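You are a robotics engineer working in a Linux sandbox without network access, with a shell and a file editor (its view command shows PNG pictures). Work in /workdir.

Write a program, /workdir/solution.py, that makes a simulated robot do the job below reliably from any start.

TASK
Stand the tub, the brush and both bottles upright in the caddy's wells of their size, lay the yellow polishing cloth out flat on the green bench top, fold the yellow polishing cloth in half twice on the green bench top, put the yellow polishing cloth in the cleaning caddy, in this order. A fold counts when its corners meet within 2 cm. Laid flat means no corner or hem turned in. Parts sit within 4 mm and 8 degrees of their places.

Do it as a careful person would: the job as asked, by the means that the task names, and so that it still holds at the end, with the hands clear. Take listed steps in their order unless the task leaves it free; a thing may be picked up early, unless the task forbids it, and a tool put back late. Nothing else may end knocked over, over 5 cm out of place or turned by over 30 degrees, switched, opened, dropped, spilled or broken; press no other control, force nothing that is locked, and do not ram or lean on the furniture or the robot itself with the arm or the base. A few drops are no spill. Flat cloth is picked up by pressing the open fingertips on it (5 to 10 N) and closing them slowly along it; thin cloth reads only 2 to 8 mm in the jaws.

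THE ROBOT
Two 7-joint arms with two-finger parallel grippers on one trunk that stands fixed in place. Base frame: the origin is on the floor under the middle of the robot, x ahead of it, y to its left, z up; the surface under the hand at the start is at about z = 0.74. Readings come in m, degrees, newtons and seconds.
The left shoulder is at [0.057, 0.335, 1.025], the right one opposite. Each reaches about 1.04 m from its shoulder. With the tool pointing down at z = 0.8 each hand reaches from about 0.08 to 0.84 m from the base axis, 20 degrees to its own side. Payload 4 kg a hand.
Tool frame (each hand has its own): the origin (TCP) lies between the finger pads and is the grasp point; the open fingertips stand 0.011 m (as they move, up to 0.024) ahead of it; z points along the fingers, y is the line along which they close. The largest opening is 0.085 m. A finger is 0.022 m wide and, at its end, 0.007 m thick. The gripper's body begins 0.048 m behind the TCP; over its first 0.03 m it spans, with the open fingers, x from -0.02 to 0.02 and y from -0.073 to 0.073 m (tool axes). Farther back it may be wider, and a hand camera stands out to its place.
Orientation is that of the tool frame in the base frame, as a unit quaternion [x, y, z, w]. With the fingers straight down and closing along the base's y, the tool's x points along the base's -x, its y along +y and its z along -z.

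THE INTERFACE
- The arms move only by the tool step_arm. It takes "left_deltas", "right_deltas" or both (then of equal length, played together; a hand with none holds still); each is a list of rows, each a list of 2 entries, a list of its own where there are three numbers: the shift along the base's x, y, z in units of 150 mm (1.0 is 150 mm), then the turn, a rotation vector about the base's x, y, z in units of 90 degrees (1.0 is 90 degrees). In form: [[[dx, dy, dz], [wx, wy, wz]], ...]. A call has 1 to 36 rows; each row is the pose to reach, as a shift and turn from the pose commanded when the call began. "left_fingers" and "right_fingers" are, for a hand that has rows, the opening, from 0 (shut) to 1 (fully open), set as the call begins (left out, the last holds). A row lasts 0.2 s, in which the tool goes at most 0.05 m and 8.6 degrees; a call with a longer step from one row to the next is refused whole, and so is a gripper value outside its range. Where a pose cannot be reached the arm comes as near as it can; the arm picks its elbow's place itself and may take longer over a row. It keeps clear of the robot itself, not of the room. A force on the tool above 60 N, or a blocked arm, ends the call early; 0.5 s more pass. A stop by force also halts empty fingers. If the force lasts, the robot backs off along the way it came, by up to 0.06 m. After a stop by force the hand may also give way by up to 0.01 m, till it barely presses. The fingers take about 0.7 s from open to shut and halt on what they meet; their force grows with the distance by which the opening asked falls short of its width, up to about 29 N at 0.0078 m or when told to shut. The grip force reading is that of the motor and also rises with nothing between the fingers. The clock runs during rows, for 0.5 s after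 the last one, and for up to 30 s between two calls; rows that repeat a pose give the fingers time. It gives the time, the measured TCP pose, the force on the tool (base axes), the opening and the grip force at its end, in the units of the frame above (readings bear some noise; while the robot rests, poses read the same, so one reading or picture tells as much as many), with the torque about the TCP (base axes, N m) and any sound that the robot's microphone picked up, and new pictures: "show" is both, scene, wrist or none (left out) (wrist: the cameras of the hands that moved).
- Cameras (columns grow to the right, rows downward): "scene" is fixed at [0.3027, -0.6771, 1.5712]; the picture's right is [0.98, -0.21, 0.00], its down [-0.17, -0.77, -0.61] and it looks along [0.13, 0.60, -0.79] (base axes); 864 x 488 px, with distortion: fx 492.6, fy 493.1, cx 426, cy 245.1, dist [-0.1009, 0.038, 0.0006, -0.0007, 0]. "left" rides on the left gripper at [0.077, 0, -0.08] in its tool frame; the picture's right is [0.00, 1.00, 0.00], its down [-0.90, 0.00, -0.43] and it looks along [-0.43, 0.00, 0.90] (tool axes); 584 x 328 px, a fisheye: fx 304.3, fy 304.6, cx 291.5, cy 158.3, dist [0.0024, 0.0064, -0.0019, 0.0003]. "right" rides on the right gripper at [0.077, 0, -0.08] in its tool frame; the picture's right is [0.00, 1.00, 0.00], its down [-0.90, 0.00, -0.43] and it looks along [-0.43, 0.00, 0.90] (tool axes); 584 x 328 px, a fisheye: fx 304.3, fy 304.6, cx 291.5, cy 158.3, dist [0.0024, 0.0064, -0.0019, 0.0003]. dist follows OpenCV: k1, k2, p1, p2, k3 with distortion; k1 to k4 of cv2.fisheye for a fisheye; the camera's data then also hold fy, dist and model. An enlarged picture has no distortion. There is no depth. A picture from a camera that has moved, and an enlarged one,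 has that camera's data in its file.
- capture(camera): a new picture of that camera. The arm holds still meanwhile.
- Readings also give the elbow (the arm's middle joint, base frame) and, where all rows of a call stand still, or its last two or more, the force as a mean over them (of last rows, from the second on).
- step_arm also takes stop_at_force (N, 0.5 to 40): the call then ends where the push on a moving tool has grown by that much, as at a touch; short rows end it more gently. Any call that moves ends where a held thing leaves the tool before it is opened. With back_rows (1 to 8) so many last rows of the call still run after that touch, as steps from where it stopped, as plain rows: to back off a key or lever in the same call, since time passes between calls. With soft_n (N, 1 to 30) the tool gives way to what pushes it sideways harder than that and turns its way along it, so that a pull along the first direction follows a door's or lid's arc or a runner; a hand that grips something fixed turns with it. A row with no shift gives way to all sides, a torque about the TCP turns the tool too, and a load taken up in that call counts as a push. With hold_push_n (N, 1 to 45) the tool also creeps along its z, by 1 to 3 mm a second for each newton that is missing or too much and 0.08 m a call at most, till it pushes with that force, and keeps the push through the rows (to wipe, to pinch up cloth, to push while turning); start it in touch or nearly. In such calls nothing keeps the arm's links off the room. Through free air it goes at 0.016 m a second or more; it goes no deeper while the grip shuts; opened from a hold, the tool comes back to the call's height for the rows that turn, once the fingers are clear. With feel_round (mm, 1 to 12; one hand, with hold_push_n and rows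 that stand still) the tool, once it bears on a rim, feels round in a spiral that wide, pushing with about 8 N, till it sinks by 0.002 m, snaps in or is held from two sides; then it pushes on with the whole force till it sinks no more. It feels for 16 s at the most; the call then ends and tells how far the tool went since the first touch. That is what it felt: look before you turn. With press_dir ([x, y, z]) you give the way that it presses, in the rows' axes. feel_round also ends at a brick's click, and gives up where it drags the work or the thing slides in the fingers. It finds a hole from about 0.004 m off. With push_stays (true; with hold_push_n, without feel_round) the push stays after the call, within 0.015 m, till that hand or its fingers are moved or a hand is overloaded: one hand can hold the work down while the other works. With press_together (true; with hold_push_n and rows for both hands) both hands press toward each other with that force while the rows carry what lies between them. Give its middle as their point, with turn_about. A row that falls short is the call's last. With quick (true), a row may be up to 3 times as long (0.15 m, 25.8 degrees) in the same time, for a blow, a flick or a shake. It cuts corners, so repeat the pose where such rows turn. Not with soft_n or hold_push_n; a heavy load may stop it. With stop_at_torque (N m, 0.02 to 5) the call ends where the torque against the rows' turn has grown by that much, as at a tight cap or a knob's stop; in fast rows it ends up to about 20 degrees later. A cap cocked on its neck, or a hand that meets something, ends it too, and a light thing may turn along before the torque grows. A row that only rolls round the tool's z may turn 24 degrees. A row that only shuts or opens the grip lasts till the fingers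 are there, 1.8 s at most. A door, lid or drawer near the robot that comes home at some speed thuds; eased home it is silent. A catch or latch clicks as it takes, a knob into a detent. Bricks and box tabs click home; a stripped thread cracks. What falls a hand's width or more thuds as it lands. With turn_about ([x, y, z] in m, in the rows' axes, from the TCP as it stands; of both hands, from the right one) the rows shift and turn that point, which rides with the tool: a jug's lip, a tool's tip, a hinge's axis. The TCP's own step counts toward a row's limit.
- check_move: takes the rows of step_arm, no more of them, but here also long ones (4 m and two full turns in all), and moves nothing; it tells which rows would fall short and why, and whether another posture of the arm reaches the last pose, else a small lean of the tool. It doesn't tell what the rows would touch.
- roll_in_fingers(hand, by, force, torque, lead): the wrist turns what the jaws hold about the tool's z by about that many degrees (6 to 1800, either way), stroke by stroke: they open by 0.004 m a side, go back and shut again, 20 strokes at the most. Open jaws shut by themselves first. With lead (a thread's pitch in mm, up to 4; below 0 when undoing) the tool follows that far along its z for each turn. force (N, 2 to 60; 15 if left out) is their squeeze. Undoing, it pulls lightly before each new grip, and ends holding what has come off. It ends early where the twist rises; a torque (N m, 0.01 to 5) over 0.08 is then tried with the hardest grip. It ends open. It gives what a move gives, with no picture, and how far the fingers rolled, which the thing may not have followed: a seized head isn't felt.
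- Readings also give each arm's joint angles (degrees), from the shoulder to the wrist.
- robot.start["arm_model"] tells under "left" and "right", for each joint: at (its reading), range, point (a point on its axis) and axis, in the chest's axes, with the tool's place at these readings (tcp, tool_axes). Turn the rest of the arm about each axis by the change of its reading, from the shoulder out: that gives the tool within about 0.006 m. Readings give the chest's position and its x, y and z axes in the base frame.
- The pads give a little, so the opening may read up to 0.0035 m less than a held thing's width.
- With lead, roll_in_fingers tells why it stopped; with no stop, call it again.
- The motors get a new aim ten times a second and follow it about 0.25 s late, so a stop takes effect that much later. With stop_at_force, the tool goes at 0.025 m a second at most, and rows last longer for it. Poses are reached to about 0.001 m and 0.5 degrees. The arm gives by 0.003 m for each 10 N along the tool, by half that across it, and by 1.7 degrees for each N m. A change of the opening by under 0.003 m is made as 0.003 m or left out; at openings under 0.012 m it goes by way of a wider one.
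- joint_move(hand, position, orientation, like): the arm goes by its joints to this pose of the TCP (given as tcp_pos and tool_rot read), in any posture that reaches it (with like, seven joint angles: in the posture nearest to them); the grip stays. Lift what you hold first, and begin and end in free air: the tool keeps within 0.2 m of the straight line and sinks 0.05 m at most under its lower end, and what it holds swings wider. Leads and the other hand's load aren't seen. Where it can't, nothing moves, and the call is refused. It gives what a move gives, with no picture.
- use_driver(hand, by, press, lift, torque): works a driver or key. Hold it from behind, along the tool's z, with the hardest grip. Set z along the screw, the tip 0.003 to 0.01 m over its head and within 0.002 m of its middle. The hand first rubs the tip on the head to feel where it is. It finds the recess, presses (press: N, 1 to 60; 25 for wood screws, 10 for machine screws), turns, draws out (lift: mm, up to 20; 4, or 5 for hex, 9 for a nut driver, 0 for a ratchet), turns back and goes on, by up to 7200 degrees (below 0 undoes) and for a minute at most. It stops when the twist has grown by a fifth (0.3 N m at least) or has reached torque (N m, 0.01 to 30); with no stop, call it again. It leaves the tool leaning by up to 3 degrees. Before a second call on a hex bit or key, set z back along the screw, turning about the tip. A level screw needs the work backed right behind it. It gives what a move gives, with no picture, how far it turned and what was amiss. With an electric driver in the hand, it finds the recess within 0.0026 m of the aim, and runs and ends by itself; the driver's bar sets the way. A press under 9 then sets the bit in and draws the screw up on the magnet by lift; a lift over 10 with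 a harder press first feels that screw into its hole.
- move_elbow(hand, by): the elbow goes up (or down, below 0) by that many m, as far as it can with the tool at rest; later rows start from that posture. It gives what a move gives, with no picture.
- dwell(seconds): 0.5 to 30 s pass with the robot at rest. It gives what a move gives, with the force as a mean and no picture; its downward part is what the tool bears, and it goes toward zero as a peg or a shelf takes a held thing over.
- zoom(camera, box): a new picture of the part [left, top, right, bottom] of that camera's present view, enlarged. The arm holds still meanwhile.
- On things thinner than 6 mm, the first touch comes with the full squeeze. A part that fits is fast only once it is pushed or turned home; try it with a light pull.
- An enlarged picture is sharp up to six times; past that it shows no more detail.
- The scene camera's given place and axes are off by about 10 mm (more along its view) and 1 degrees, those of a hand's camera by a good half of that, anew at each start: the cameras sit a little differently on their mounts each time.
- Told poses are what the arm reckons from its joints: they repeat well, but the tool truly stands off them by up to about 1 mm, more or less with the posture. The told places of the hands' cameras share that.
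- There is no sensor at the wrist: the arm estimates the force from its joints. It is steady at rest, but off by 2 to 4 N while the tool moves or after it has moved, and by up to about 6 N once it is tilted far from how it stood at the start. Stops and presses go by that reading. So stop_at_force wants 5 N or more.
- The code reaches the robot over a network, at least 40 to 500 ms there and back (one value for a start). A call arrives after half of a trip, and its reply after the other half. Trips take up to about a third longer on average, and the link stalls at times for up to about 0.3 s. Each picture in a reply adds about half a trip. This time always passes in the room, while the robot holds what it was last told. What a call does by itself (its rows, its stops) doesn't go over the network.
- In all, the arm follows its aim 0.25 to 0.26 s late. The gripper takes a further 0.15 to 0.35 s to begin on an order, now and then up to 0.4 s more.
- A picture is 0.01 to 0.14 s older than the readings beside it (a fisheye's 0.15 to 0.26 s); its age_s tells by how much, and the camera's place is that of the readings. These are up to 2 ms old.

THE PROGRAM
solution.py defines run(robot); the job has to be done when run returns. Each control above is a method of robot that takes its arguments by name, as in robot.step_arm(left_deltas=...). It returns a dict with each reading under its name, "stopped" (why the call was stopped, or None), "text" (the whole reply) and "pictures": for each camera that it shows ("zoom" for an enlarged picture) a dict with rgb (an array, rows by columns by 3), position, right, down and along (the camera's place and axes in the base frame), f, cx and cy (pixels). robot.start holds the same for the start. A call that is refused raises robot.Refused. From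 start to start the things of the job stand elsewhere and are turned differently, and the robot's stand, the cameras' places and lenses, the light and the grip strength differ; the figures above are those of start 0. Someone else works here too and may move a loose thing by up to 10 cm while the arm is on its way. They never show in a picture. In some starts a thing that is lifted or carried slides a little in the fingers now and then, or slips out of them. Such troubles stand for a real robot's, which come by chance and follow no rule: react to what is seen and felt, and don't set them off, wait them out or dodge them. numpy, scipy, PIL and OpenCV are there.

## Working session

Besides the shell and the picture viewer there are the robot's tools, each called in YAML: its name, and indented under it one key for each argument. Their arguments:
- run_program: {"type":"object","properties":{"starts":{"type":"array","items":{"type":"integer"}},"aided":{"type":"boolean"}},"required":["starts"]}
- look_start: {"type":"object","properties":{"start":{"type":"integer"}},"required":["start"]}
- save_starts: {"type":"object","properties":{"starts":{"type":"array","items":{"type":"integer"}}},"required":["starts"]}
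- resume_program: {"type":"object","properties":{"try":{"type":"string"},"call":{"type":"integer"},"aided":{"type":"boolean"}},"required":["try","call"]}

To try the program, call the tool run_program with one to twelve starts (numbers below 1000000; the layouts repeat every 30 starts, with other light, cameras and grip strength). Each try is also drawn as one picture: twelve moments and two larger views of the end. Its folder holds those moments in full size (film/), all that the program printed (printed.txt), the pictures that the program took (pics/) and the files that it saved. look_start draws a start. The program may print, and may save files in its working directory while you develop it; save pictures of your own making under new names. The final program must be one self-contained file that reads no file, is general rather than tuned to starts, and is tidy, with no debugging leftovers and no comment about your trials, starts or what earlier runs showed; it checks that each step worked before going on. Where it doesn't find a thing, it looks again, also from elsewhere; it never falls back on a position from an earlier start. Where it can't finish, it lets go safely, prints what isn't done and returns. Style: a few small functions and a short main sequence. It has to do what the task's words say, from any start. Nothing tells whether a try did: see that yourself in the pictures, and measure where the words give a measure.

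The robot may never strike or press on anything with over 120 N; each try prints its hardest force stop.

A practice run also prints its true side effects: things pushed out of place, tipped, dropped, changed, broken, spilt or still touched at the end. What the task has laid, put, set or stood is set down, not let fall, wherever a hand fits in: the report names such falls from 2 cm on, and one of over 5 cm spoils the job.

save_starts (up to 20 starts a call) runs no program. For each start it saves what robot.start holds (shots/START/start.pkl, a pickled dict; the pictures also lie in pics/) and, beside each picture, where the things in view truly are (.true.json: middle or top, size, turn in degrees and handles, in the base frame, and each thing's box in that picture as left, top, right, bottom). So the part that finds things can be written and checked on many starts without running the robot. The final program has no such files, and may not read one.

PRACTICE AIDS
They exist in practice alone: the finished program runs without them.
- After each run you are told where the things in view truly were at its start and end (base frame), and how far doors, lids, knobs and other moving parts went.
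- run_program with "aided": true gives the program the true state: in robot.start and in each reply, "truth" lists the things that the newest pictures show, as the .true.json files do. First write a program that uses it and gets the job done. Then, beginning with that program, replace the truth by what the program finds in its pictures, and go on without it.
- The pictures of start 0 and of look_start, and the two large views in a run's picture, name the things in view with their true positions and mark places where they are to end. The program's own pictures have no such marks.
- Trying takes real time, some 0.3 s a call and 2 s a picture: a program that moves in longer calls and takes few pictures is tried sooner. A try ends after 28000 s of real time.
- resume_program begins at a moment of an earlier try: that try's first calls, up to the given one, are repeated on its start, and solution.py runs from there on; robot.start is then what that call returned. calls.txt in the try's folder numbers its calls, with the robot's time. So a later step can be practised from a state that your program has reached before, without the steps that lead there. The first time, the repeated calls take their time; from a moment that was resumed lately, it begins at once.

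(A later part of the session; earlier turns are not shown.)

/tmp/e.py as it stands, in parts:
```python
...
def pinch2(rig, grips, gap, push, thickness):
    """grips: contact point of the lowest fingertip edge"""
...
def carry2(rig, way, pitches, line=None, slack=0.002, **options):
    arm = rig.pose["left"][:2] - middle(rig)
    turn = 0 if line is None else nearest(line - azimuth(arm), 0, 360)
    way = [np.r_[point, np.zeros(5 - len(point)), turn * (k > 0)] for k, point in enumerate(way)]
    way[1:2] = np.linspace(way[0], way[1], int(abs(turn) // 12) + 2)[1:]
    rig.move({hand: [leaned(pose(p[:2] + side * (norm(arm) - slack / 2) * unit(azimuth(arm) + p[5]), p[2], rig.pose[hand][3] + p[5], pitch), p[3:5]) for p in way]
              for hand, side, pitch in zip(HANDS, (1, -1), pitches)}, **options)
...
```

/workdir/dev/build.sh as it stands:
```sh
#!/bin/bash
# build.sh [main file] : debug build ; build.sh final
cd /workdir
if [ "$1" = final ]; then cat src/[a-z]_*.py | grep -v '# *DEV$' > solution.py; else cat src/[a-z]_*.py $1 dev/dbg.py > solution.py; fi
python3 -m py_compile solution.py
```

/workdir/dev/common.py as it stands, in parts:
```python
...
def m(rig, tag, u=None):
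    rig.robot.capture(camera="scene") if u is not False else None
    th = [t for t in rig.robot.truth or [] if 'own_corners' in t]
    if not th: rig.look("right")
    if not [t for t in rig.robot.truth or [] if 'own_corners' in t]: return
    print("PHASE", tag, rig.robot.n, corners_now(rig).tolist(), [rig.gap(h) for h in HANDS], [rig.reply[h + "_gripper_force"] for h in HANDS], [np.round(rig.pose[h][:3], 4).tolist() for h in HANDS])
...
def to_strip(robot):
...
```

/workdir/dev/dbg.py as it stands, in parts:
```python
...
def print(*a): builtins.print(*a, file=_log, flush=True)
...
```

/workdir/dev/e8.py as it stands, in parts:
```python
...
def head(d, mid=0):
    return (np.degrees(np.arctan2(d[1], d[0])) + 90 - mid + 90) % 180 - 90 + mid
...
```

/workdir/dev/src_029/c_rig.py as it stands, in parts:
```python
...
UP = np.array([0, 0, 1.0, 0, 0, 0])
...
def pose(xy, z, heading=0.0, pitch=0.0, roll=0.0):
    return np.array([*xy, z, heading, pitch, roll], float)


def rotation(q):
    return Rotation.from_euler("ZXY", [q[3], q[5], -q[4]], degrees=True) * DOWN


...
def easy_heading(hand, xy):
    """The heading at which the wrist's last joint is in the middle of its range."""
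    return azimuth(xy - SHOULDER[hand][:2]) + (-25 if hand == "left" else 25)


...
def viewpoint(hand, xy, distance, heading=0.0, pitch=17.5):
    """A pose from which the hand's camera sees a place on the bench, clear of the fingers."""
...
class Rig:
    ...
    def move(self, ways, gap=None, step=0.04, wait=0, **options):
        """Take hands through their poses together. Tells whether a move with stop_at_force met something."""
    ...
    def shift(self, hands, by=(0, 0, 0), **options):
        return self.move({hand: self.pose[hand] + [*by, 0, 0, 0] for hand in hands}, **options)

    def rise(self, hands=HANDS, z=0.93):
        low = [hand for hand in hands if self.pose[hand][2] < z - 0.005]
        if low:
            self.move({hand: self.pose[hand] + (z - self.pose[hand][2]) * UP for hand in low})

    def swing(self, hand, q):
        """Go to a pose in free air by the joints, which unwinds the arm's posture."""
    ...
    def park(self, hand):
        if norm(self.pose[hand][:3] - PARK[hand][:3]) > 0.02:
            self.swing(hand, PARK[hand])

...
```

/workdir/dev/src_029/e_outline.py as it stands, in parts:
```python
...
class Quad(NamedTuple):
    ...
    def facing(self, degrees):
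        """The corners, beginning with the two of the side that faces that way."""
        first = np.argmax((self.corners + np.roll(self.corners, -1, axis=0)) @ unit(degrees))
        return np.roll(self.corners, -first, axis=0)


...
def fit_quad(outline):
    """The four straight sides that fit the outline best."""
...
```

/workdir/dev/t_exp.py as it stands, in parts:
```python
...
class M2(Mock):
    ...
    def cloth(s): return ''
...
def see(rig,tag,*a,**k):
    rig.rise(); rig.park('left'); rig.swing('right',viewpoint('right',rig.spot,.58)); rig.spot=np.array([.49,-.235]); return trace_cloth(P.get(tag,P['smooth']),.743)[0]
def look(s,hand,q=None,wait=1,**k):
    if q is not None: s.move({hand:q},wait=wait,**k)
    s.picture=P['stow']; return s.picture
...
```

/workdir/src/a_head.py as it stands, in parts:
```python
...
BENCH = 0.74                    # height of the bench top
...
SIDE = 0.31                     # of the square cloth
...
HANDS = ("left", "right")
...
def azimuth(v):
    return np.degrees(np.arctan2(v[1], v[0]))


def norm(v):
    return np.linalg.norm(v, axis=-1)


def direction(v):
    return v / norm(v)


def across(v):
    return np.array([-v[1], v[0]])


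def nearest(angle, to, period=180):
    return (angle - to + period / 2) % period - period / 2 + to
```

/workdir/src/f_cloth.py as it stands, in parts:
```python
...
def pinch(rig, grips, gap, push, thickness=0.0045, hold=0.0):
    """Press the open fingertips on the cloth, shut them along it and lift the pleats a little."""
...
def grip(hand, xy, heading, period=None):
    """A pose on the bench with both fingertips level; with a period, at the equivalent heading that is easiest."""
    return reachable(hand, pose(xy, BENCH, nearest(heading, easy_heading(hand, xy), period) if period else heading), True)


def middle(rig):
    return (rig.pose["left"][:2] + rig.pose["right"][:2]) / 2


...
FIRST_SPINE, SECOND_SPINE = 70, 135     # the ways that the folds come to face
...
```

View /workdir/pics/v.png

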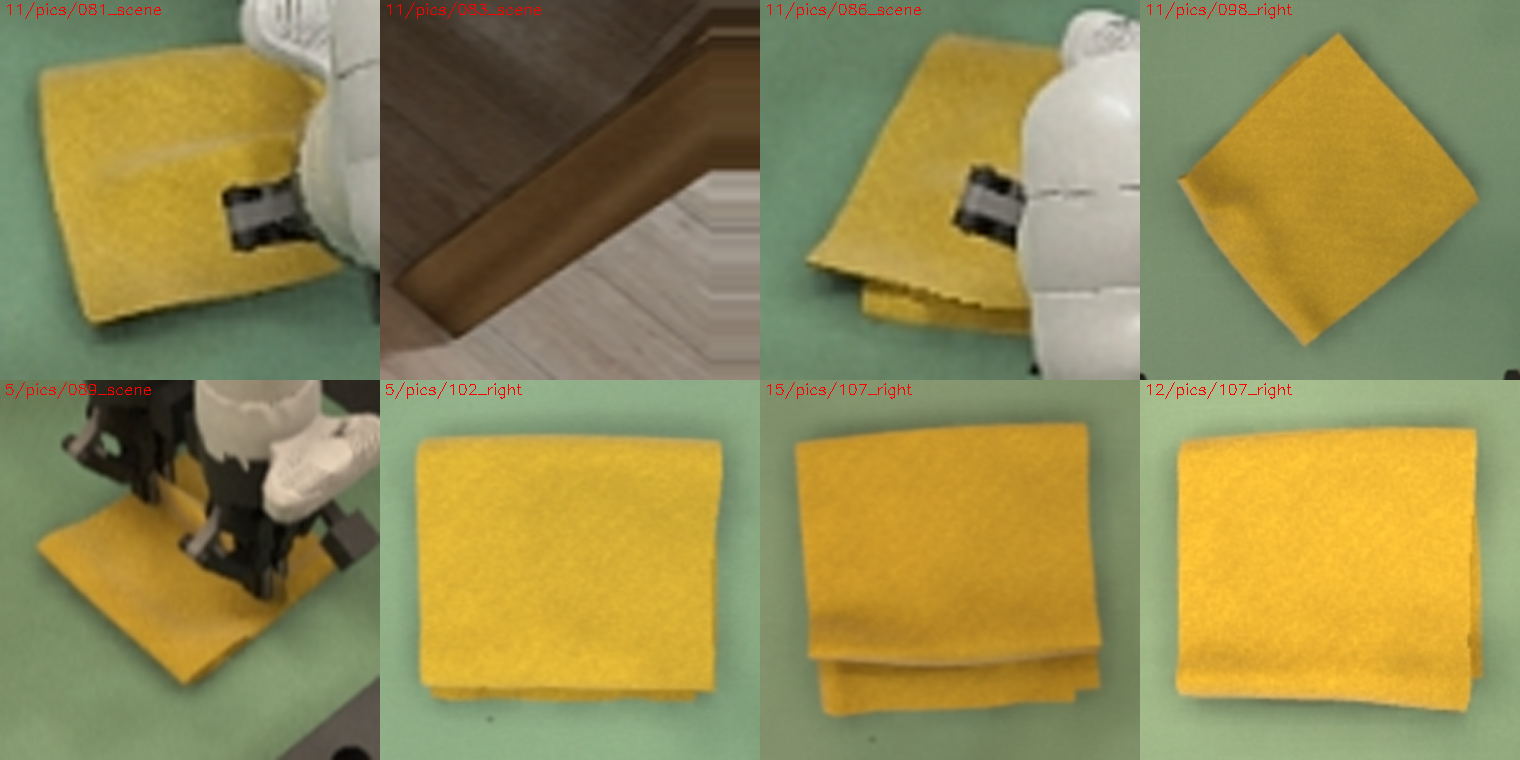

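```bash
cd /workdir; python3 dev/t_ph.py 033 'hang|done|before|after' | cut -c1-110 | grep -v 'f2 before'; cat dev/e20.py
```

```text
== 1
  RESULT variant (0.031, 0.011)
   p1 hang    u [ 118 -110 -138  131] v [-117  -65  101   81] max 382 g2.4/22 2.8/6
  RESULT variant (0.085, 0.0165, 8, 0.003)
   f2 hang    u [-2  2  9 -8] v [-3  4  2 -4] max 32 g4.8/15 4.8/21
   f2 done    u [  1   8   6 -15] v [-2  6  1 -6] max 26
   t1 before  u [  1   8   6 -15] v [-2  6  1 -6] max 26
  Trying again a pose was out of reach
   t1 done    u [ 19  13  -4 -29] v [-8  7  0  0] max 48
== 2
  RESULT variant (0.031, 0.028)
   p1 hang    u [  85 -102 -130  147] v [-78 -72 104  47] max 337 g2.4/26 2.4/26
  RESULT variant (0.085, 0.026, 8, 0.0015)
   f2 hang    u [  5   3   5 -12] v [ 3  0 -5  2] max 27 g3.6/26 4.8/26
== 10
  RESULT variant (0.031, 0.028)
   p1 hang    u [  94  -97 -134  138] v [-115  -51  110   57] max 372 g2.4/23 4.0/8
== 12
  RESULT variant (0.023, 0.013)
   p1 hang    u [ 122 -124 -139  142] v [-117  -64  101   80] max 389 g2.5/29 2.7/11
  RESULT variant (0.085, 0.011, 8, 0.0015)
   f2 hang    u [-2  3  5 -4] v [-9  1  5  3] max 19 g3.5/29 4.0/29
   f2 done    u [  5   5   1 -12] v [-9 -1  8  2] max 20
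   t0 before  u [  5   5   1 -12] v [-9 -1  8  2] max 20
   t0 hang    u [ 0  1  3 -4] v [-10  -3   9   4] max 21 g5.3/29 13.2/29
   t0 done    u [-3  5  5 -6] v [-12  -2  10   5] max 23
   c1 before  u [-3  5  5 -6] v [-12  -2  10   5] max 23
   c1 hang    u [-13   7   9  -3] v [ 22   6  -6 -22] max 74 g13.5/27 6.5/17
   c1 done    u [ 8  7 -7 -9] v [-22   3  12   7] max 36
== 14
  RESULT variant (0.031, 0.028)
   p1 hang    u [  88  -99 -133  144] v [-91 -65 104  51] max 347 g2.4/20 2.4/20
  RESULT variant (0.075, 0.0165, 8, 0.003)
   f2 hang    u [-12  -2  14  -2] v [-4  1  9 -6] max 40 g4.1/20 4.1/20
   f2 done    u [-1  2  5 -5] v [-10  -4  24 -10] max 36
   t2 before  u [-1  2  5 -5] v [-10  -4  24 -10] max 36
  Trying again a pose was out of reach
   t2 done    u [ 24   9 -13 -21] v [  8   0  15 -23] max 54
== 16
  RESULT variant (0.023, 0.013)
   p1 hang    u [ 132 -115 -143  127] v [-118  -71   96   93] max 402 g2.3/30 2.7/4
  RESULT variant (0.085, 0.026, 14, 0.0015)
   f2 hang    u [-7  0 10 -1] v [-11  -1  -9  21] max 39 g3.4/30 3.4/30
   f2 done    u [  4   7  11 -22] v [-8  3 -4  9] max 36
   t1 before  u [  4   7  11 -22] v [-8  3 -4  9] max 36
  Trying again a pose was out of reach
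   t1 done    u [ 11   8   7 -26] v [-7  3  3  1] max 38
== 17
  RESULT variant (0.031, 0.011)
   p1 hang    u [ 122 -104 -144  127] v [-112  -67  102   77] max 383 g2.5/40 2.8/6
  RESULT variant (0.075, 0.0165, 8, 0.003)
   f2 hang    u [-10 -10  17   2] v [-10   2   8   0] max 33 g3.9/10 3.6/39
   f2 done    u [-1 -3 13 -8] v [-8  0 10 -2] max 24
   t2 before  u [-1 -3 13 -8] v [-8  0 10 -2] max 24
   t2 hang    u [-4 -6 13 -3] v [-6  2  7 -3] max 22 g5.3/39 16.5/36
   t2 done    u [-1 -4 13 -7] v [-6  1  7 -2] max 21
== 18
  RESULT variant (0.031, 0.028)
   p1 hang    u [  98 -112 -133  148] v [-109  -73  112   70] max 378 g1.9/44 2.8/8
  RESULT variant (0.085, 0.0165, 8, 0)
   f2 hang    u [-15   5  16  -6] v [-15  12   9  -5] max 50 g3.1/44 3.7/17
   f2 done    u [ -5   9  16 -20] v [-13  13  13 -13] max 43
== 19
  RESULT variant (0.039, 0.011)
   p1 hang    u [ 106 -109 -140  143] v [-98 -66 101  63] max 356 g2.0/44 2.8/17
== 20
  RESULT variant (0.023, 0.013)
   p1 hang    u [ 121 -122 -139  140] v [-115  -58  107   67] max 401 g2.7/3 2.4/23
  RESULT variant (0.075, 0.0165, 8, 0.003)
   f2 hang    u [-14  10  11  -6] v [-16  14  10  -7] max 42 g4.1/8 4.1/6
   f2 done    u [ -5  14   6 -16] v [-13  13   7  -8] max 36
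== 21
  RESULT variant (0.031, 0.011)
   p1 hang    u [ 121 -113 -145  138] v [-102  -66  102   66] max 380 g1.9/32 2.7/6
  RESULT variant (0.085, 0.0165, 8, 0)
   f2 hang    u [-9 -7 16  0] v [-11   3   8   0] max 31 g3.0/34 4.2/33
   f2 done    u [ 1 -6 13 -9] v [-4  0  9 -4] max 25
== 22
  RESULT variant (0.031, 0.028)
   p1 hang    u [  95  -94 -140  139] v [-85 -62  95  52] max 352 g2.4/44 2.9/11
  RESULT variant (0.085, 0.0165, 8, 0.003)
   f2 hang    u [ 17   1   0 -16] v [ 7  2 -6 -3] max 38 g6.5/14 4.3/13
   f2 done    u [ 19   0 -11  -7] v [ 5  3 -8 -1] max 33
def right_grips(b, v):
    ib = azimuth(b.inward)
    for flip in (0, 180):
        xy, h, final = b.place + v[0] * unit(ib - 45) + v[1] * unit(ib + 45), ib - 135, 0
        q = grip("right", xy, h + flip, 360)
        yield 1e-5 * flip + 5e-5 * abs(q[4]), q, final + flip
def left_grips(a):
    ia = azimuth(a.inward)
    for k, side in enumerate((-45, 45)):
        for flip in (0, 180):
            q = grip("left", a.place + 0.009 * unit(ia + side) + 0.013 * unit(ia - side), ia + side + flip, 360)
            yield 4e-4 * k + 1e-6 * flip + 5e-5 * abs(q[4]), q, -90 + 90 * k + flip
def pass1(rig, outline, v):
    rig.spreads += 1; options = []
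    for pair in combinations(find_corners(outline), 2):
        a, b = sorted(pair, key=lambda corner: -corner.place @ unit(65))
        along, length = direction(a.place - b.place), norm(a.place - b.place)
        cost = a.flaw + b.flaw + 0.002 * (along[1] < 0.4) + 0.02 * length + 0.1 * (length < 0.11)
        for l, r in product(left_grips(a), right_grips(b, v)):
            if feasible(rig, {"left": l[1], "right": r[1]}): options.append((cost + l[0] + r[0], l, r))
    _, l, r = min(options, key=lambda o: o[0])
    C = corners_now(rig)
    print("RESULT   grips", rig.spot, np.round(l[1], 3).tolist(), l[2], np.round(r[1], 3).tolist(), r[2], [int(np.argmin(norm(C[:, :2] - q[:2]))) for q in (l[1], r[1])])
    pinch(rig, {"left": l[1], "right": r[1]}, 0.04, 7)
    carry(rig, [(*middle(rig), 0.9), (*rig.spot, 1.1)])
    arm = rig.pose["left"][:2] - middle(rig); half = norm(arm)
    ends = {hand: rig.spot + [0, side * max(half, .09)] for hand, side in zip(HANDS, (1, -1))}
    final = {hand: nearest(o[2], easy_heading(hand, ends[hand]), 360) for hand, o in zip(HANDS, (l, r))}
    if abs(final["left"] - rig.pose["left"][3]) > 180: final["left"] = nearest(final["left"], rig.pose["left"][3], 360)
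    if abs(final["right"] - rig.pose["right"][3]) > 180: final["right"] = nearest(final["right"], rig.pose["right"][3], 360)
    spare = np.r_[direction(arm) * max(0.1 - norm(arm), 0), 0, 0, 0, 0]
    rig.move({"left": rig.pose["left"] + spare, "right": rig.pose["right"] - spare}, step=0.01)
    half = norm(rig.pose["left"][:2] - middle(rig))
    rig.move({hand: pose(rig.spot + [0, side * half], 1.1, final[hand]) for hand, side in zip(HANDS, (1, -1))})
    rig.move({hand: pose(rig.spot + [0, side * max(half, .12)], 1.1, final[hand]) for hand, side in zip(HANDS, (1, -1))}, step=.005, stop_at_force=6)
    print("RESULT   span %.3f" % norm(rig.pose["left"][:2] - rig.pose["right"][:2]), final, [rig.gap(hand) for hand in HANDS])
    m(rig, "p1 hang")
    lay_out(rig, rig.spot - [0, .02], 1, 0.25)
def fold2(rig, outline, opening, inset, push, bias):
    spine, hems = fit_quad(outline).facing(FIRST_SPINE).reshape(2, 2, 2)
    along = across(direction(spine[0] - spine[1])); left = spine.mean(axis=0); right = left - along * (along @ (left - hems.mean(axis=0)))
    m(rig, "f2 before", False); off = bias * across(along)
    print("RESULT   f2 grips", left + off, right + off, azimuth(along))
    pinch(rig, {"left": grip("left", left + off - 0.0175 * along, azimuth(along)), "right": grip("right", right + off + inset * along, azimuth(along) - 180)}, opening, push, 0.005, 1e-6)
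    m(rig, "f2 pinched")
    toward, top, end = unit(135), BENCH + .17, rig.spot + [.02, 0]
    carry(rig, [(*middle(rig), top), (*(end - toward * .21), top, *(-toward * 40))], 45, step=0.025)
    m(rig, "f2 hang"); rig.look("right")
    drag(rig, end, toward, .12, .21, (40, 45), .02, step=0.02)
    m(rig, "f2 laid")
    rig.shift(HANDS, gap=0.025)
    rig.move({hand: [np.r_[q[:3] - rotation(q).apply([0, 0, 0.03]), q[3:]], np.r_[q[:3] + [*(.035 * toward), .09], q[3], q[4:] / 2]] for hand, q in rig.pose.items()}, step=0.02)
def transfer(rig, outline, leans, tag, caddy):
    if caddy: locate_caddy(rig)
    right, left = fit_quad(outline).facing(SECOND_SPINE)[1::-1]
    along = direction(left - right); inward = -.035 * across(along)
    m(rig, tag + " before", None if caddy else False)
    pinch(rig, {"left": grip("left", left - 0.0195 * along + inward, azimuth(along)), "right": grip("right", right + 0.0195 * along + inward, azimuth(along) - 180)}, OPEN, 10, 0.009, 1e-6)
    m(rig, tag + " pinched")
    if caddy: toward = -unit(rig.caddy.turn); end = rig.caddy.place(-0.035, 0.042); z = .97
    else: toward = unit(135); end = rig.spot - .02 * toward; z = .9
    carry(rig, [(*middle(rig), z), (*(end - 0.145 * toward), z, *(-leans[0] * toward))], azimuth(toward) - 90, step=0.03)
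    m(rig, tag + " hang")
    drag(rig, end, toward, .088, 0.145, leans, 0.01 + .004 * caddy, pitch=8 * caddy, step=0.015)
    m(rig, tag + " laid")
    rig.shift(HANDS, gap=0.04, wait=2)
    m(rig, tag + " open")
    rig.shift(HANDS, [*(0.04 * toward), .004], step=0.01)
def run(robot):
    rig, st = begin(robot); k = st % 24
    v = ((.023, .013), (.031, .011), (.031, .028), (.039, .011))[k % 4]; print("RESULT variant", v)
    outline = see(rig, "heap")
    for n in range(3):
        try: pass1(rig, outline, v) if n == 0 else spread(rig, outline)
        except Trouble as t: print("Trying again", t); let_go(rig)
        outline = see(rig, "spread")
        if n and lies_as(outline, SIDE, SIDE, .016): break
    else: return
    fold_once(rig, outline); outline = see(rig, "fold1", .36, .006)
    v = ((.085, .0165, 8, 0), (.085, .0165, 8, .003), (.085, .026, 8, .0015), (.085, .011, 8, .0015), (.085, .026, 14, .0015), (.075, .0165, 8, .003))[(k // 4 + k % 4) % 6]; print("RESULT variant", v)
    fold2(rig, outline, *v); outline = see(rig, "fold2", .36, .01); m(rig, "f2 done", False)
    T = [(0, 0), (-25, 0), (-20, -20)]
    for j in range(2):
        if not lies_as(outline, SIDE / 2, SIDE / 2, .03): break
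        i = (k + j) % 3; tag = "tc"[j] + "%d" % i
        try: transfer(rig, outline, T[i], tag, j)
        except Trouble as t: print("Trying again", t); rig.shift(HANDS, gap=.04)
        outline = see(rig, "stow", .36, .01); m(rig, tag + " done", False)
    in_compartment(rig, outline)
```

```bash
cd /workdir; cat dev/e6.py; echo ======; cat dev/e7.py; ls runs | cut -d_ -f1 | uniq -c | tr '\n' ' '
```

```text
S = {'left': 1, 'right': -1}
def nrm(v): return v / np.linalg.norm(v)
def head(d, mid=0):
    return (np.degrees(np.arctan2(d[1], d[0])) + 90 - mid + 90) % 180 - 90 + mid
def look(r, name, x, y):
    r.move({'left': PARK, 'right': look_pose(x - .04, y)}, gaps={'right': .085}); r.pic('right', name)
    return np.array(r.cloth['own_corners'])[:, :2]
def lay(r, Y2, xn, yc, zrel=.775, wide=.15, narrow=.10):
    r.move({h: [r.cmd[h] + [0, 0, .12, 0, 0, 0], pose([xn + .2, yc + S[h] * narrow, 1.10], Y2[h], (15, 0))] for h in HANDS}, step=.04, tag='lift')
    r.move({h: r.cmd[h] + [0, S[h] * (wide - narrow), 0, 0, 0, 0] for h in HANDS}, step=.005, stop_at_force=5, tag='stretch')
    Yy = {h: r.cmd[h][1] - S[h] * .003 for h in HANDS}
    way = [(xn + .36, 1.09, 30), (xn + .33, 1.02, 30), (xn + .22, .92, 20), (xn + .10, .82, 10), (xn + .04, zrel + .01, 0), (xn, zrel, 0)]
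    r.move({h: [pose([x, Yy[h], z], Y2[h], (t, 0)) for x, z, t in way] for h in HANDS}, step=.035, tag='lay')
    r.shift(HANDS, [0], gaps={'left': .045, 'right': .045}, tag='open')
    r.shift(HANDS, [[0, 0, .12]][0], tag='up')
def fold(r, jobs, gap, inset, back, zrel, top, name):
    """jobs: hand -> (hem point, target hem point, heading middle)"""
    d = {h: nrm(b - a) for h, (a, b, m) in jobs.items()}
    pinch(r, {h: (a + d[h] * (inset + gap / 2), head(d[h], m)) for h, (a, b, m) in jobs.items()}, gap)
    r.pic('right', name + 'a')
    ways = {}
    for h, (a, b, m) in jobs.items():
        p0 = r.cmd[h][:2]; p1 = b - d[h] * back; hd = r.cmd[h][3]
        ways[h] = [pose([*(p0 + (p1 - p0) * f), z], hd) for f, z in [(.12, .765 + top * .55), (.35, .765 + top), (.65, .765 + top), (.88, .765 + top * .55), (1, zrel)]]
    r.move(ways, step=.025, tag='fold')
    r.pic('right', name + 'b')
    r.shift(jobs, [0], gaps={h: .045 for h in jobs}, tag='open')
    r.move({h: [r.cmd[h] + [*(d[h] * .01), .03, 0, 0, 0], r.cmd[h] + [*(d[h] * .02), .12, 0, 0, 0]] for h in jobs}, step=.02, tag='up')
def run(robot):
    r = R(robot); st = which(robot)
    V = {3: (.032, .002, .778, .08), 5: (.032, .002, .79, .08), 6: (.032, -.002, .778, .08), 7: (.04, .002, .778, .08), 8: (.04, -.006, .778, .06), 9: (.036, .003, .785, .10)}[st]
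    C = np.array(cloth_truth(robot.start)['own_corners']); ctr = np.array(cloth_truth(robot.start)['centre'])
    caddy = [t for t in robot.start['truth'] if t['name'] == 'cleaning caddy' and 'top' in t][0]['top']
    r.home('left', PARK); r.home('right', look_pose(ctr[0], ctr[1]))
    g = .042 if st % 2 else .036
    pinch(r, {'left': (C[1, :2] + np.array([-.92, -.38]) * (g / 2 + .003), -68), 'right': (C[2, :2] + np.array([.45, .89]) * (g / 2 + .003), -27)}, g)
    yc = caddy[1] - .034 - .146 - .045 - .155; xn = max(.34, ctr[0] - .155)
    lay(r, {'left': 0, 'right': 0}, xn, yc, V[2])
    C = look(r, 'pass1', xn + .14, yc)
    print('RESULT pass1', r.cloth['lies_open'])
    gap, inset, zrel, top = V
    if np.linalg.norm(C[0] - C[3]) < .28: return
    v = nrm(C[0] - C[3]); u = np.array([-v[1], v[0]])
    pinch(r, {'left': (C[0] - v * .016 + u * (inset + gap / 2), head(u, -90)), 'right': (C[3] + v * .016 + u * (inset + gap / 2), head(u, 90))}, gap)
    lay(r, {'left': -90, 'right': 90}, xn, yc, zrel, narrow=.125)
    C = look(r, 'flat', xn + .14, yc)[[1, 0, 3, 2]]
    print('RESULT pass2', r.cloth)
    if r.cloth['lies_open'] < .9: return
    v = nrm(C[0] - C[3]) * .016
    fold(r, {'left': (C[0] - v, C[1] - v, -90), 'right': (C[3] + v, C[2] + v, 90)}, gap, inset, gap * .5, zrel, top, 'f1')
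    C = look(r, 'fold1', xn + .1, yc)[[1, 0, 3, 2]]
    print('RESULT fold1', V, C[0] - C[1], C[3] - C[2])
    w = np.array([.075, 0])
    fold(r, {'right': ((C[2] + C[3]) / 2 + w, (C[0] + C[1]) / 2 + w, 0)}, gap, inset, gap * .5, zrel + .004, top, 'f2')
    C = look(r, 'fold2', xn + .1, yc)
    print('RESULT fold2', (C - C.mean(0)).ravel())
    sp = C.mean(0) + [.075, -.148]
    pinch(r, {'right': (sp + [0, .018], 0)}, .05)
    r.pic('right', 'ta')
    r.shift(['right'], [0, .05, .22], step=.025); r.pic('scene', 'tb')
    r.move({'right': [r.cmd['right'] + [0, 0, .08, 0, 0, 0], pose([caddy[0] + .075, caddy[1], 1.03], 90), pose([caddy[0] + .075, caddy[1], .92], 90)], 'left': [PARK + [-.1, .2, 0, 0, 0, 0]] * 3}, step=.03)
    r.move({'right': [pose([caddy[0] + x, caddy[1], z], 90) for x, z in [(.06, .895), (.0, .845), (-.045, .80), (-.06, .78)]]}, step=.015)
    r.pic('right', 'tc')
    r.shift(['right'], [0], gaps={'right': .04}); r.shift(['right'], [0, 0, .12], step=.02)
    r.move({'right': look_pose(caddy[0] - .03, caddy[1] - .05, 1.15)}, gaps={'right': .085}); r.pic('right', 'end')
    C = np.array(r.cloth['own_corners'])[:, :2]
    print('RESULT end', (C - C.mean(0)).ravel(), r.cloth)
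======
def run(robot):
    r = R(robot)
    r.pic('right', 'a'); robot.dwell(seconds=10); r.pic('right', 'b')
    r.move({'right': pose([.40, -.36, .80], 90, (0, 30))}); r.pic('right', 'hem')
    r.move({'right': pose([.45, -.25, .95], 90), 'left': pose([.45, .10, .95], 90)}, gaps={'left': .0, 'right': .035})
    def probe(tag):
        for lean in (0, 8, 16):
            out = []
            for d in np.arange(.20, .06, -.005):
                ys = {'left': -.1 + d / 2, 'right': -.1 - d / 2}; args = {}
                for h, sg in (('left', -1), ('right', 1)):
                    q0 = r.cmd[h]; q = pose([.45, ys[h], .95], q0[3], (0, sg * lean))
                    args[h + '_deltas'] = [[((q[:3] - q0[:3]) / .15).tolist(), ((rotation(q) * rotation(q0).inv()).as_rotvec() / (np.pi / 2)).tolist()]]
                t = robot.check_move(**args)['text']
                if 'every row is in reach' not in t: print(tag, lean, 'blocked at', round(d, 3), t); break
    for a, b in ((90, -90), (90, 90), (-90, -90)):
        r.move({'right': pose([.45, -.25, .95], b), 'left': pose([.45, .10, .95], a)})
        probe((a, b))
    # side views of the right hand
    r.move({'right': pose([.45, -.25, .90], 0), 'left': pose([.45, .10, .93], -90, (0, -60))})
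    r.pic('left', 'side1', [142, 0, 442, 328])
    r.move({'right': pose([.45, -.25, .90], 90)})
    r.pic('left', 'side2', [142, 0, 442, 328])
      1 003       1 004       3 005       6 006       1 007       6 008       6 009       1 010      12 011       1 012      12 013      12 014      12 015      12 016       1 017       1 018       1 019       1 020       1 021       1 022       8 023       2 024      12 025       2 026      12 027      12 028      12 029      12 030      12 031      12 032      12 033      12 034 
```

```bash
cd /workdir
cat > dev/e22.py <<'E'
def side(rig, xy, v):
    rig.rise()
    rig.swing("right", viewpoint("right", xy, .2, nearest(azimuth(-v), easy_heading("right", xy), 360), -42)); rig.look("right")
def flip(rig, outline, G, centre, roll, h, wide, hold=1e-6, pitch=0):
    far, S, Cn, Cf = fit_quad(outline).facing(FIRST_SPINE); a = direction(far - S); v = across(a); L0 = norm(far - S) - .003
    m(rig, "f2 before", False)
    if roll > 0: far, S, Cn, a = S, far, Cf, -a
    hem = (S + Cn) / 2; w = v @ (S - Cn); S = S + a * (a @ (hem - S)); Cn = S - v * w
    at = (centre + .0015) * a
    if pitch: pinch2(rig, {"left": pose(S + at - .012 * v, BENCH, azimuth(v) - 180, pitch), "right": pose(Cn + at + .012 * v, BENCH, azimuth(v), pitch)}, G, 8, .005)
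    else: pinch(rig, {"left": grip("left", S + at - .0175 * v, azimuth(v)), "right": grip("right", Cn + at + .0165 * v, azimuth(v) - 180)}, G, 8, .005, hold)
    m(rig, "f2 pinched")
    pleat = centre + G / 2 - .007; p0 = middle(rig); travel = SIDE - 2 * pleat; R = travel / 2
    way = [(*(p0 + travel * t * a), BENCH + max(z * R, h * (t > .5)), *(-a * roll * t)) for t, z in ((.1, .45), (.3, .75), (.6, .75), (.85, .45), (1, 0))]
    carry2(rig, way, (pitch, pitch), slack=0, step=.02)
    m(rig, "f2 back")
    rig.shift(HANDS, gap=wide, wait=2); m(rig, "f2 open")
    rig.move({hand: [np.r_[q[:3] - rotation(q).apply([0, 0, 0.04]), q[3:]], np.r_[q[:3] - rotation(q).apply([0, 0, 0.04]) + [0, 0, .08], q[3:]]] for hand, q in rig.pose.items()}, step=0.02)
    e = p0 + (SIDE - pleat) * a; print("RESULT   axis", a.tolist(), e.tolist())
    outline = see(rig, "fold2", .36, .008); m(rig, "f2 done", False)
    side(rig, e - .06 * a - .07 * v, v); rig.rise(); rig.park("right")
    ends = {"left": e + .055 * v, "right": e - .055 * v}; head = {"left": azimuth(v), "right": azimuth(v) - 180}
    rig.move({hand: [grip(hand, ends[hand] + d * a, head[hand]) + z * UP for d, z in ((-.08, .15), (-.08, .012), (-.06, .009), (.02, .009), (.02, .1))] for hand in HANDS}, gap=0, step=.015)
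    outline = see(rig, "fold2", .36, .008); m(rig, "f2 swept", False)
    side(rig, e - .06 * a - .07 * v, v)
def run(robot):
    rig, st, outline = to_strip(robot); k = [4, 5, 6, 7, 8, 9, 11, 12, 13, 15, 17, 23].index(st)
    v = ((.04, .016, 0, .016, .045), (.05, .021, 0, .016, .06), (.066, .029, 0, .016, .085), (.066, .029, 0, .035, .085), (.04, .016, 0, .03, .06), (.05, .021, 35, .03, .045),
         (.066, .029, 35, .03, .045), (.066, .029, 0, .02, .085, 0, 35), (.04, .016, 0, .02, .06, .004), (.033, .013, 0, .02, .06), (.042, .017, 0, .02, .06, 0, 35), (.058, .025, 0, .02, .07, .004))[k]; print("RESULT variant", v)
    flip(rig, outline, *v)
E
python3 - <<'E'
s=open('/workdir/dev/e21.py').read(); open('/workdir/dev/common.py','a').write(s[:s.index('def h2')])
E
cat dev/common.py dev/e22.py > /tmp/e.py; ST='(4,9,12)' python3 dev/t_exp.py /tmp/e.py 2>&1 | tail -40; cat dev/t_exp.py
```

```text
PHASE f2 back 0 [[0.0, 0.0, 0.0], [0.0, 0.0, 0.0], [0.0, 0.0, 0.0], [0.0, 0.0, 0.0]] [0.003, 0.003] [0.1, 0.1] [[0.6065, -0.1794, 0.756], [0.5651, -0.2946, 0.756]]
PHASE f2 open 0 [[0.0, 0.0, 0.0], [0.0, 0.0, 0.0], [0.0, 0.0, 0.0], [0.0, 0.0, 0.0]] [0.003, 0.003] [0.1, 0.1] [[0.6065, -0.1794, 0.756], [0.5651, -0.2946, 0.756]]
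RESULT   axis [0.9410604792972569, -0.3382383394957131] [0.6131315159726336, -0.24678933728939606]
PHASE f2 done 0 [[0.0, 0.0, 0.0], [0.0, 0.0, 0.0], [0.0, 0.0, 0.0], [0.0, 0.0, 0.0]] [0.0851, 0.0851] [0.1, 0.1] [[0.45, 0.5, 1.02], [0.4474, -0.235, 1.1977]]
PHASE f2 swept 0 [[0.0, 0.0, 0.0], [0.0, 0.0, 0.0], [0.0, 0.0, 0.0], [0.0, 0.0, 0.0]] [0.0851, 0.0851] [0.1, 0.1] [[0.45, 0.5, 1.02], [0.4474, -0.235, 1.1977]]
time 104.39999999999999 {'pinch': np.float64(0.035), 'carry': np.float64(0.054)}
RESULT   grips [ 0.49  -0.235] [0.362, -0.288, 0.74, 7.719, 0.0, 0.0] -90 [0.448, -0.384, 0.74, -42.344, 0.0, 0.0] 0 [0, 0]
RESULT   pinched [0.003, 0.003]
RESULT   span 0.240 {'left': np.float64(-90.00000000000001), 'right': np.float64(-3.552713678800501e-15)} [0.003, 0.003]
RESULT   grips [ 0.49  -0.235] [0.336, -0.094, 0.74, -91.328, 0.0, 0.0] [0.329, -0.376, 0.74, 88.672, 0.0, 0.0] [ 0.9997 -0.0232]
RESULT   pinched [0.003, 0.003]
RESULT   pinched [0.003, 0.003]
RESULT   hanging [0.003, 0.003]
RESULT variant (0.05, 0.021, 35, 0.03, 0.045)
PHASE f2 before 0 [[0.0, 0.0, 0.0], [0.0, 0.0, 0.0], [0.0, 0.0, 0.0], [0.0, 0.0, 0.0]] [0.0851, 0.0851] [0.1, 0.0] [[0.45, 0.5, 1.02], [0.4474, -0.235, 1.1977]]
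RESULT   pinched [0.003, 0.003]
PHASE f2 pinched 0 [[0.0, 0.0, 0.0], [0.0, 0.0, 0.0], [0.0, 0.0, 0.0], [0.0, 0.0, 0.0]] [0.003, 0.003] [0.1, 0.0] [[0.6322, -0.1886, 0.7537], [0.5903, -0.3052, 0.7537]]
PHASE f2 back 0 [[0.0, 0.0, 0.0], [0.0, 0.0, 0.0], [0.0, 0.0, 0.0], [0.0, 0.0, 0.0]] [0.003, 0.003] [0.1, 0.0] [[0.4139, -0.1101, 0.77], [0.372, -0.2267, 0.77]]
PHASE f2 open 0 [[0.0, 0.0, 0.0], [0.0, 0.0, 0.0], [0.0, 0.0, 0.0], [0.0, 0.0, 0.0]] [0.003, 0.003] [0.1, 0.0] [[0.4139, -0.1101, 0.77], [0.372, -0.2267, 0.77]]
RESULT   axis [-0.9410604792972569, 0.3382383394957131] [0.3562175525587873, -0.15524380662764192]
PHASE f2 done 0 [[0.0, 0.0, 0.0], [0.0, 0.0, 0.0], [0.0, 0.0, 0.0], [0.0, 0.0, 0.0]] [0.0851, 0.0851] [0.1, 0.0] [[0.45, 0.5, 1.02], [0.4474, -0.235, 1.1977]]
PHASE f2 swept 0 [[0.0, 0.0, 0.0], [0.0, 0.0, 0.0], [0.0, 0.0, 0.0], [0.0, 0.0, 0.0]] [0.0851, 0.0851] [0.1, 0.0] [[0.45, 0.5, 1.02], [0.4474, -0.235, 1.1977]]
time 104.2 {'pinch': np.float64(0.035), 'carry': np.float64(0.054), 'rise': np.float64(0.036), 'carry2': np.float64(0.042), 'flip': np.float64(0.036)}
RESULT   grips [ 0.49  -0.235] [0.362, -0.288, 0.74, 7.719, 0.0, 0.0] -90 [0.448, -0.384, 0.74, -42.344, 0.0, 0.0] 0 [0, 0]
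RESULT   pinched [0.003, 0.003]
RESULT   span 0.240 {'left': np.float64(-90.00000000000001), 'right': np.float64(-3.552713678800501e-15)} [0.003, 0.003]
RESULT   grips [ 0.49  -0.235] [0.336, -0.094, 0.74, -91.328, 0.0, 0.0] [0.329, -0.376, 0.74, 88.672, 0.0, 0.0] [ 0.9997 -0.0232]
RESULT   pinched [0.003, 0.003]
RESULT   pinched [0.003, 0.003]
RESULT   hanging [0.003, 0.003]
RESULT variant (0.066, 0.029, 0, 0.02, 0.085, 0, 35)
PHASE f2 before 0 [[0.0, 0.0, 0.0], [0.0, 0.0, 0.0], [0.0, 0.0, 0.0], [0.0, 0.0, 0.0]] [0.0853, 0.0853] [0.1, 0.1] [[0.45, 0.5, 1.02], [0.4474, -0.235, 1.1977]]
RESULT   pinched [0.003, 0.003]
PHASE f2 pinched 0 [[0.0, 0.0, 0.0], [0.0, 0.0, 0.0], [0.0, 0.0, 0.0], [0.0, 0.0, 0.0]] [0.003, 0.003] [0.1, 0.1] [[0.3791, -0.1055, 0.7578], [0.3431, -0.2059, 0.7578]]
PHASE f2 back 0 [[0.0, 0.0, 0.0], [0.0, 0.0, 0.0], [0.0, 0.0, 0.0], [0.0, 0.0, 0.0]] [0.003, 0.003] [0.1, 0.1] [[0.5673, -0.1731, 0.76], [0.5313, -0.2735, 0.76]]
PHASE f2 open 0 [[0.0, 0.0, 0.0], [0.0, 0.0, 0.0], [0.0, 0.0, 0.0], [0.0, 0.0, 0.0]] [0.003, 0.003] [0.1, 0.1] [[0.5673, -0.1731, 0.76], [0.5313, -0.2735, 0.76]]
RESULT   axis [0.9410604792972569, -0.3382383394957131] [0.6010668489115172, -0.24192170863630313]
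PHASE f2 done 0 [[0.0, 0.0, 0.0], [0.0, 0.0, 0.0], [0.0, 0.0, 0.0], [0.0, 0.0, 0.0]] [0.0853, 0.0853] [0.1, 0.1] [[0.45, 0.5, 1.02], [0.4474, -0.235, 1.1977]]
PHASE f2 swept 0 [[0.0, 0.0, 0.0], [0.0, 0.0, 0.0], [0.0, 0.0, 0.0], [0.0, 0.0, 0.0]] [0.0853, 0.0853] [0.1, 0.1] [[0.45, 0.5, 1.02], [0.4474, -0.235, 1.1977]]
time 103.6 {'pinch': np.float64(0.035), 'carry': np.float64(0.054)}
# crash test of an experiment file with canned outlines
import sys; exp=sys.argv[1]; sys.argv=['x']; __name__='m'
exec(open('/workdir/dev/t_cloth.py').read()); exec(open('/workdir/dev/mock.py').read().split("    def capture")[0])
class M2(Mock):
    n=0; truth=[{'own_corners':np.zeros((4,3))}]
    def cloth(s): return ''
    def dwell(s,**k): return dict(s.r)
    def capture(s,**k): return {}
    def step_arm(s,**k):
        r=Mock.step_arm(s,**k); r['left_finger_gap']=r['right_finger_gap']=.003; return r
exec(open('/workdir/dev/known.py').read()); exec(open(exp).read())
P={n:load(f'/workdir/runs/028_start105/{k:03d}_search.pkl') for n,k in dict(heap=30,pass1=31,spread=32,smooth=33,fold1=35,fold2=38,stow=42).items()}
def see(rig,tag,*a,**k):
    rig.rise(); rig.park('left'); rig.swing('right',viewpoint('right',rig.spot,.58)); rig.spot=np.array([.49,-.235]); return trace_cloth(P.get(tag,P['smooth']),.743)[0]
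def look(s,hand,q=None,wait=1,**k):
    if q is not None: s.move({hand:q},wait=wait,**k)
    s.picture=P['stow']; return s.picture
Rig.look=look
def locate_caddy(rig): rig.caddy=Caddy(np.array([.5,rig.spot[1]+.35]),0)
_note=Rig.note; worst={}
def body(q):
    g=np.array([(x,y,z) for x in(-.02,.02) for y in(-.06,-.03,0,.03,.06) for z in(-.05,-.075)]+[(.037*np.cos(a),.037*np.sin(a),z) for a in np.arange(0,6.2,.8) for z in (-.1,-.14)]+[(.095,y,-.085) for y in(-.02,.02)])
    return tcp(q)+rotation(q).apply(g)
def note(s,r):
    _note(s,r); d=norm(body(s.pose['left'])[:,None]-body(s.pose['right'])).min(); f=sys._getframe(2).f_code.co_name
    if f=='shift': f=sys._getframe(3).f_code.co_name
    worst[f]=min(worst.get(f,9),round(d,3))
Rig.note=note
for st in eval(os.environ.get("ST","(3,5,6,7)")):
    worst.clear(); robot=M2(f'x_start{st}'); run(robot); print('time',robot.t,{k:v for k,v in worst.items() if v<.06})
```

```bash
cd /workdir; cat dev/known.py dev/common.py dev/e22.py > /tmp/m.py; dev/build.sh /tmp/m.py
```

```text
(no output)
```

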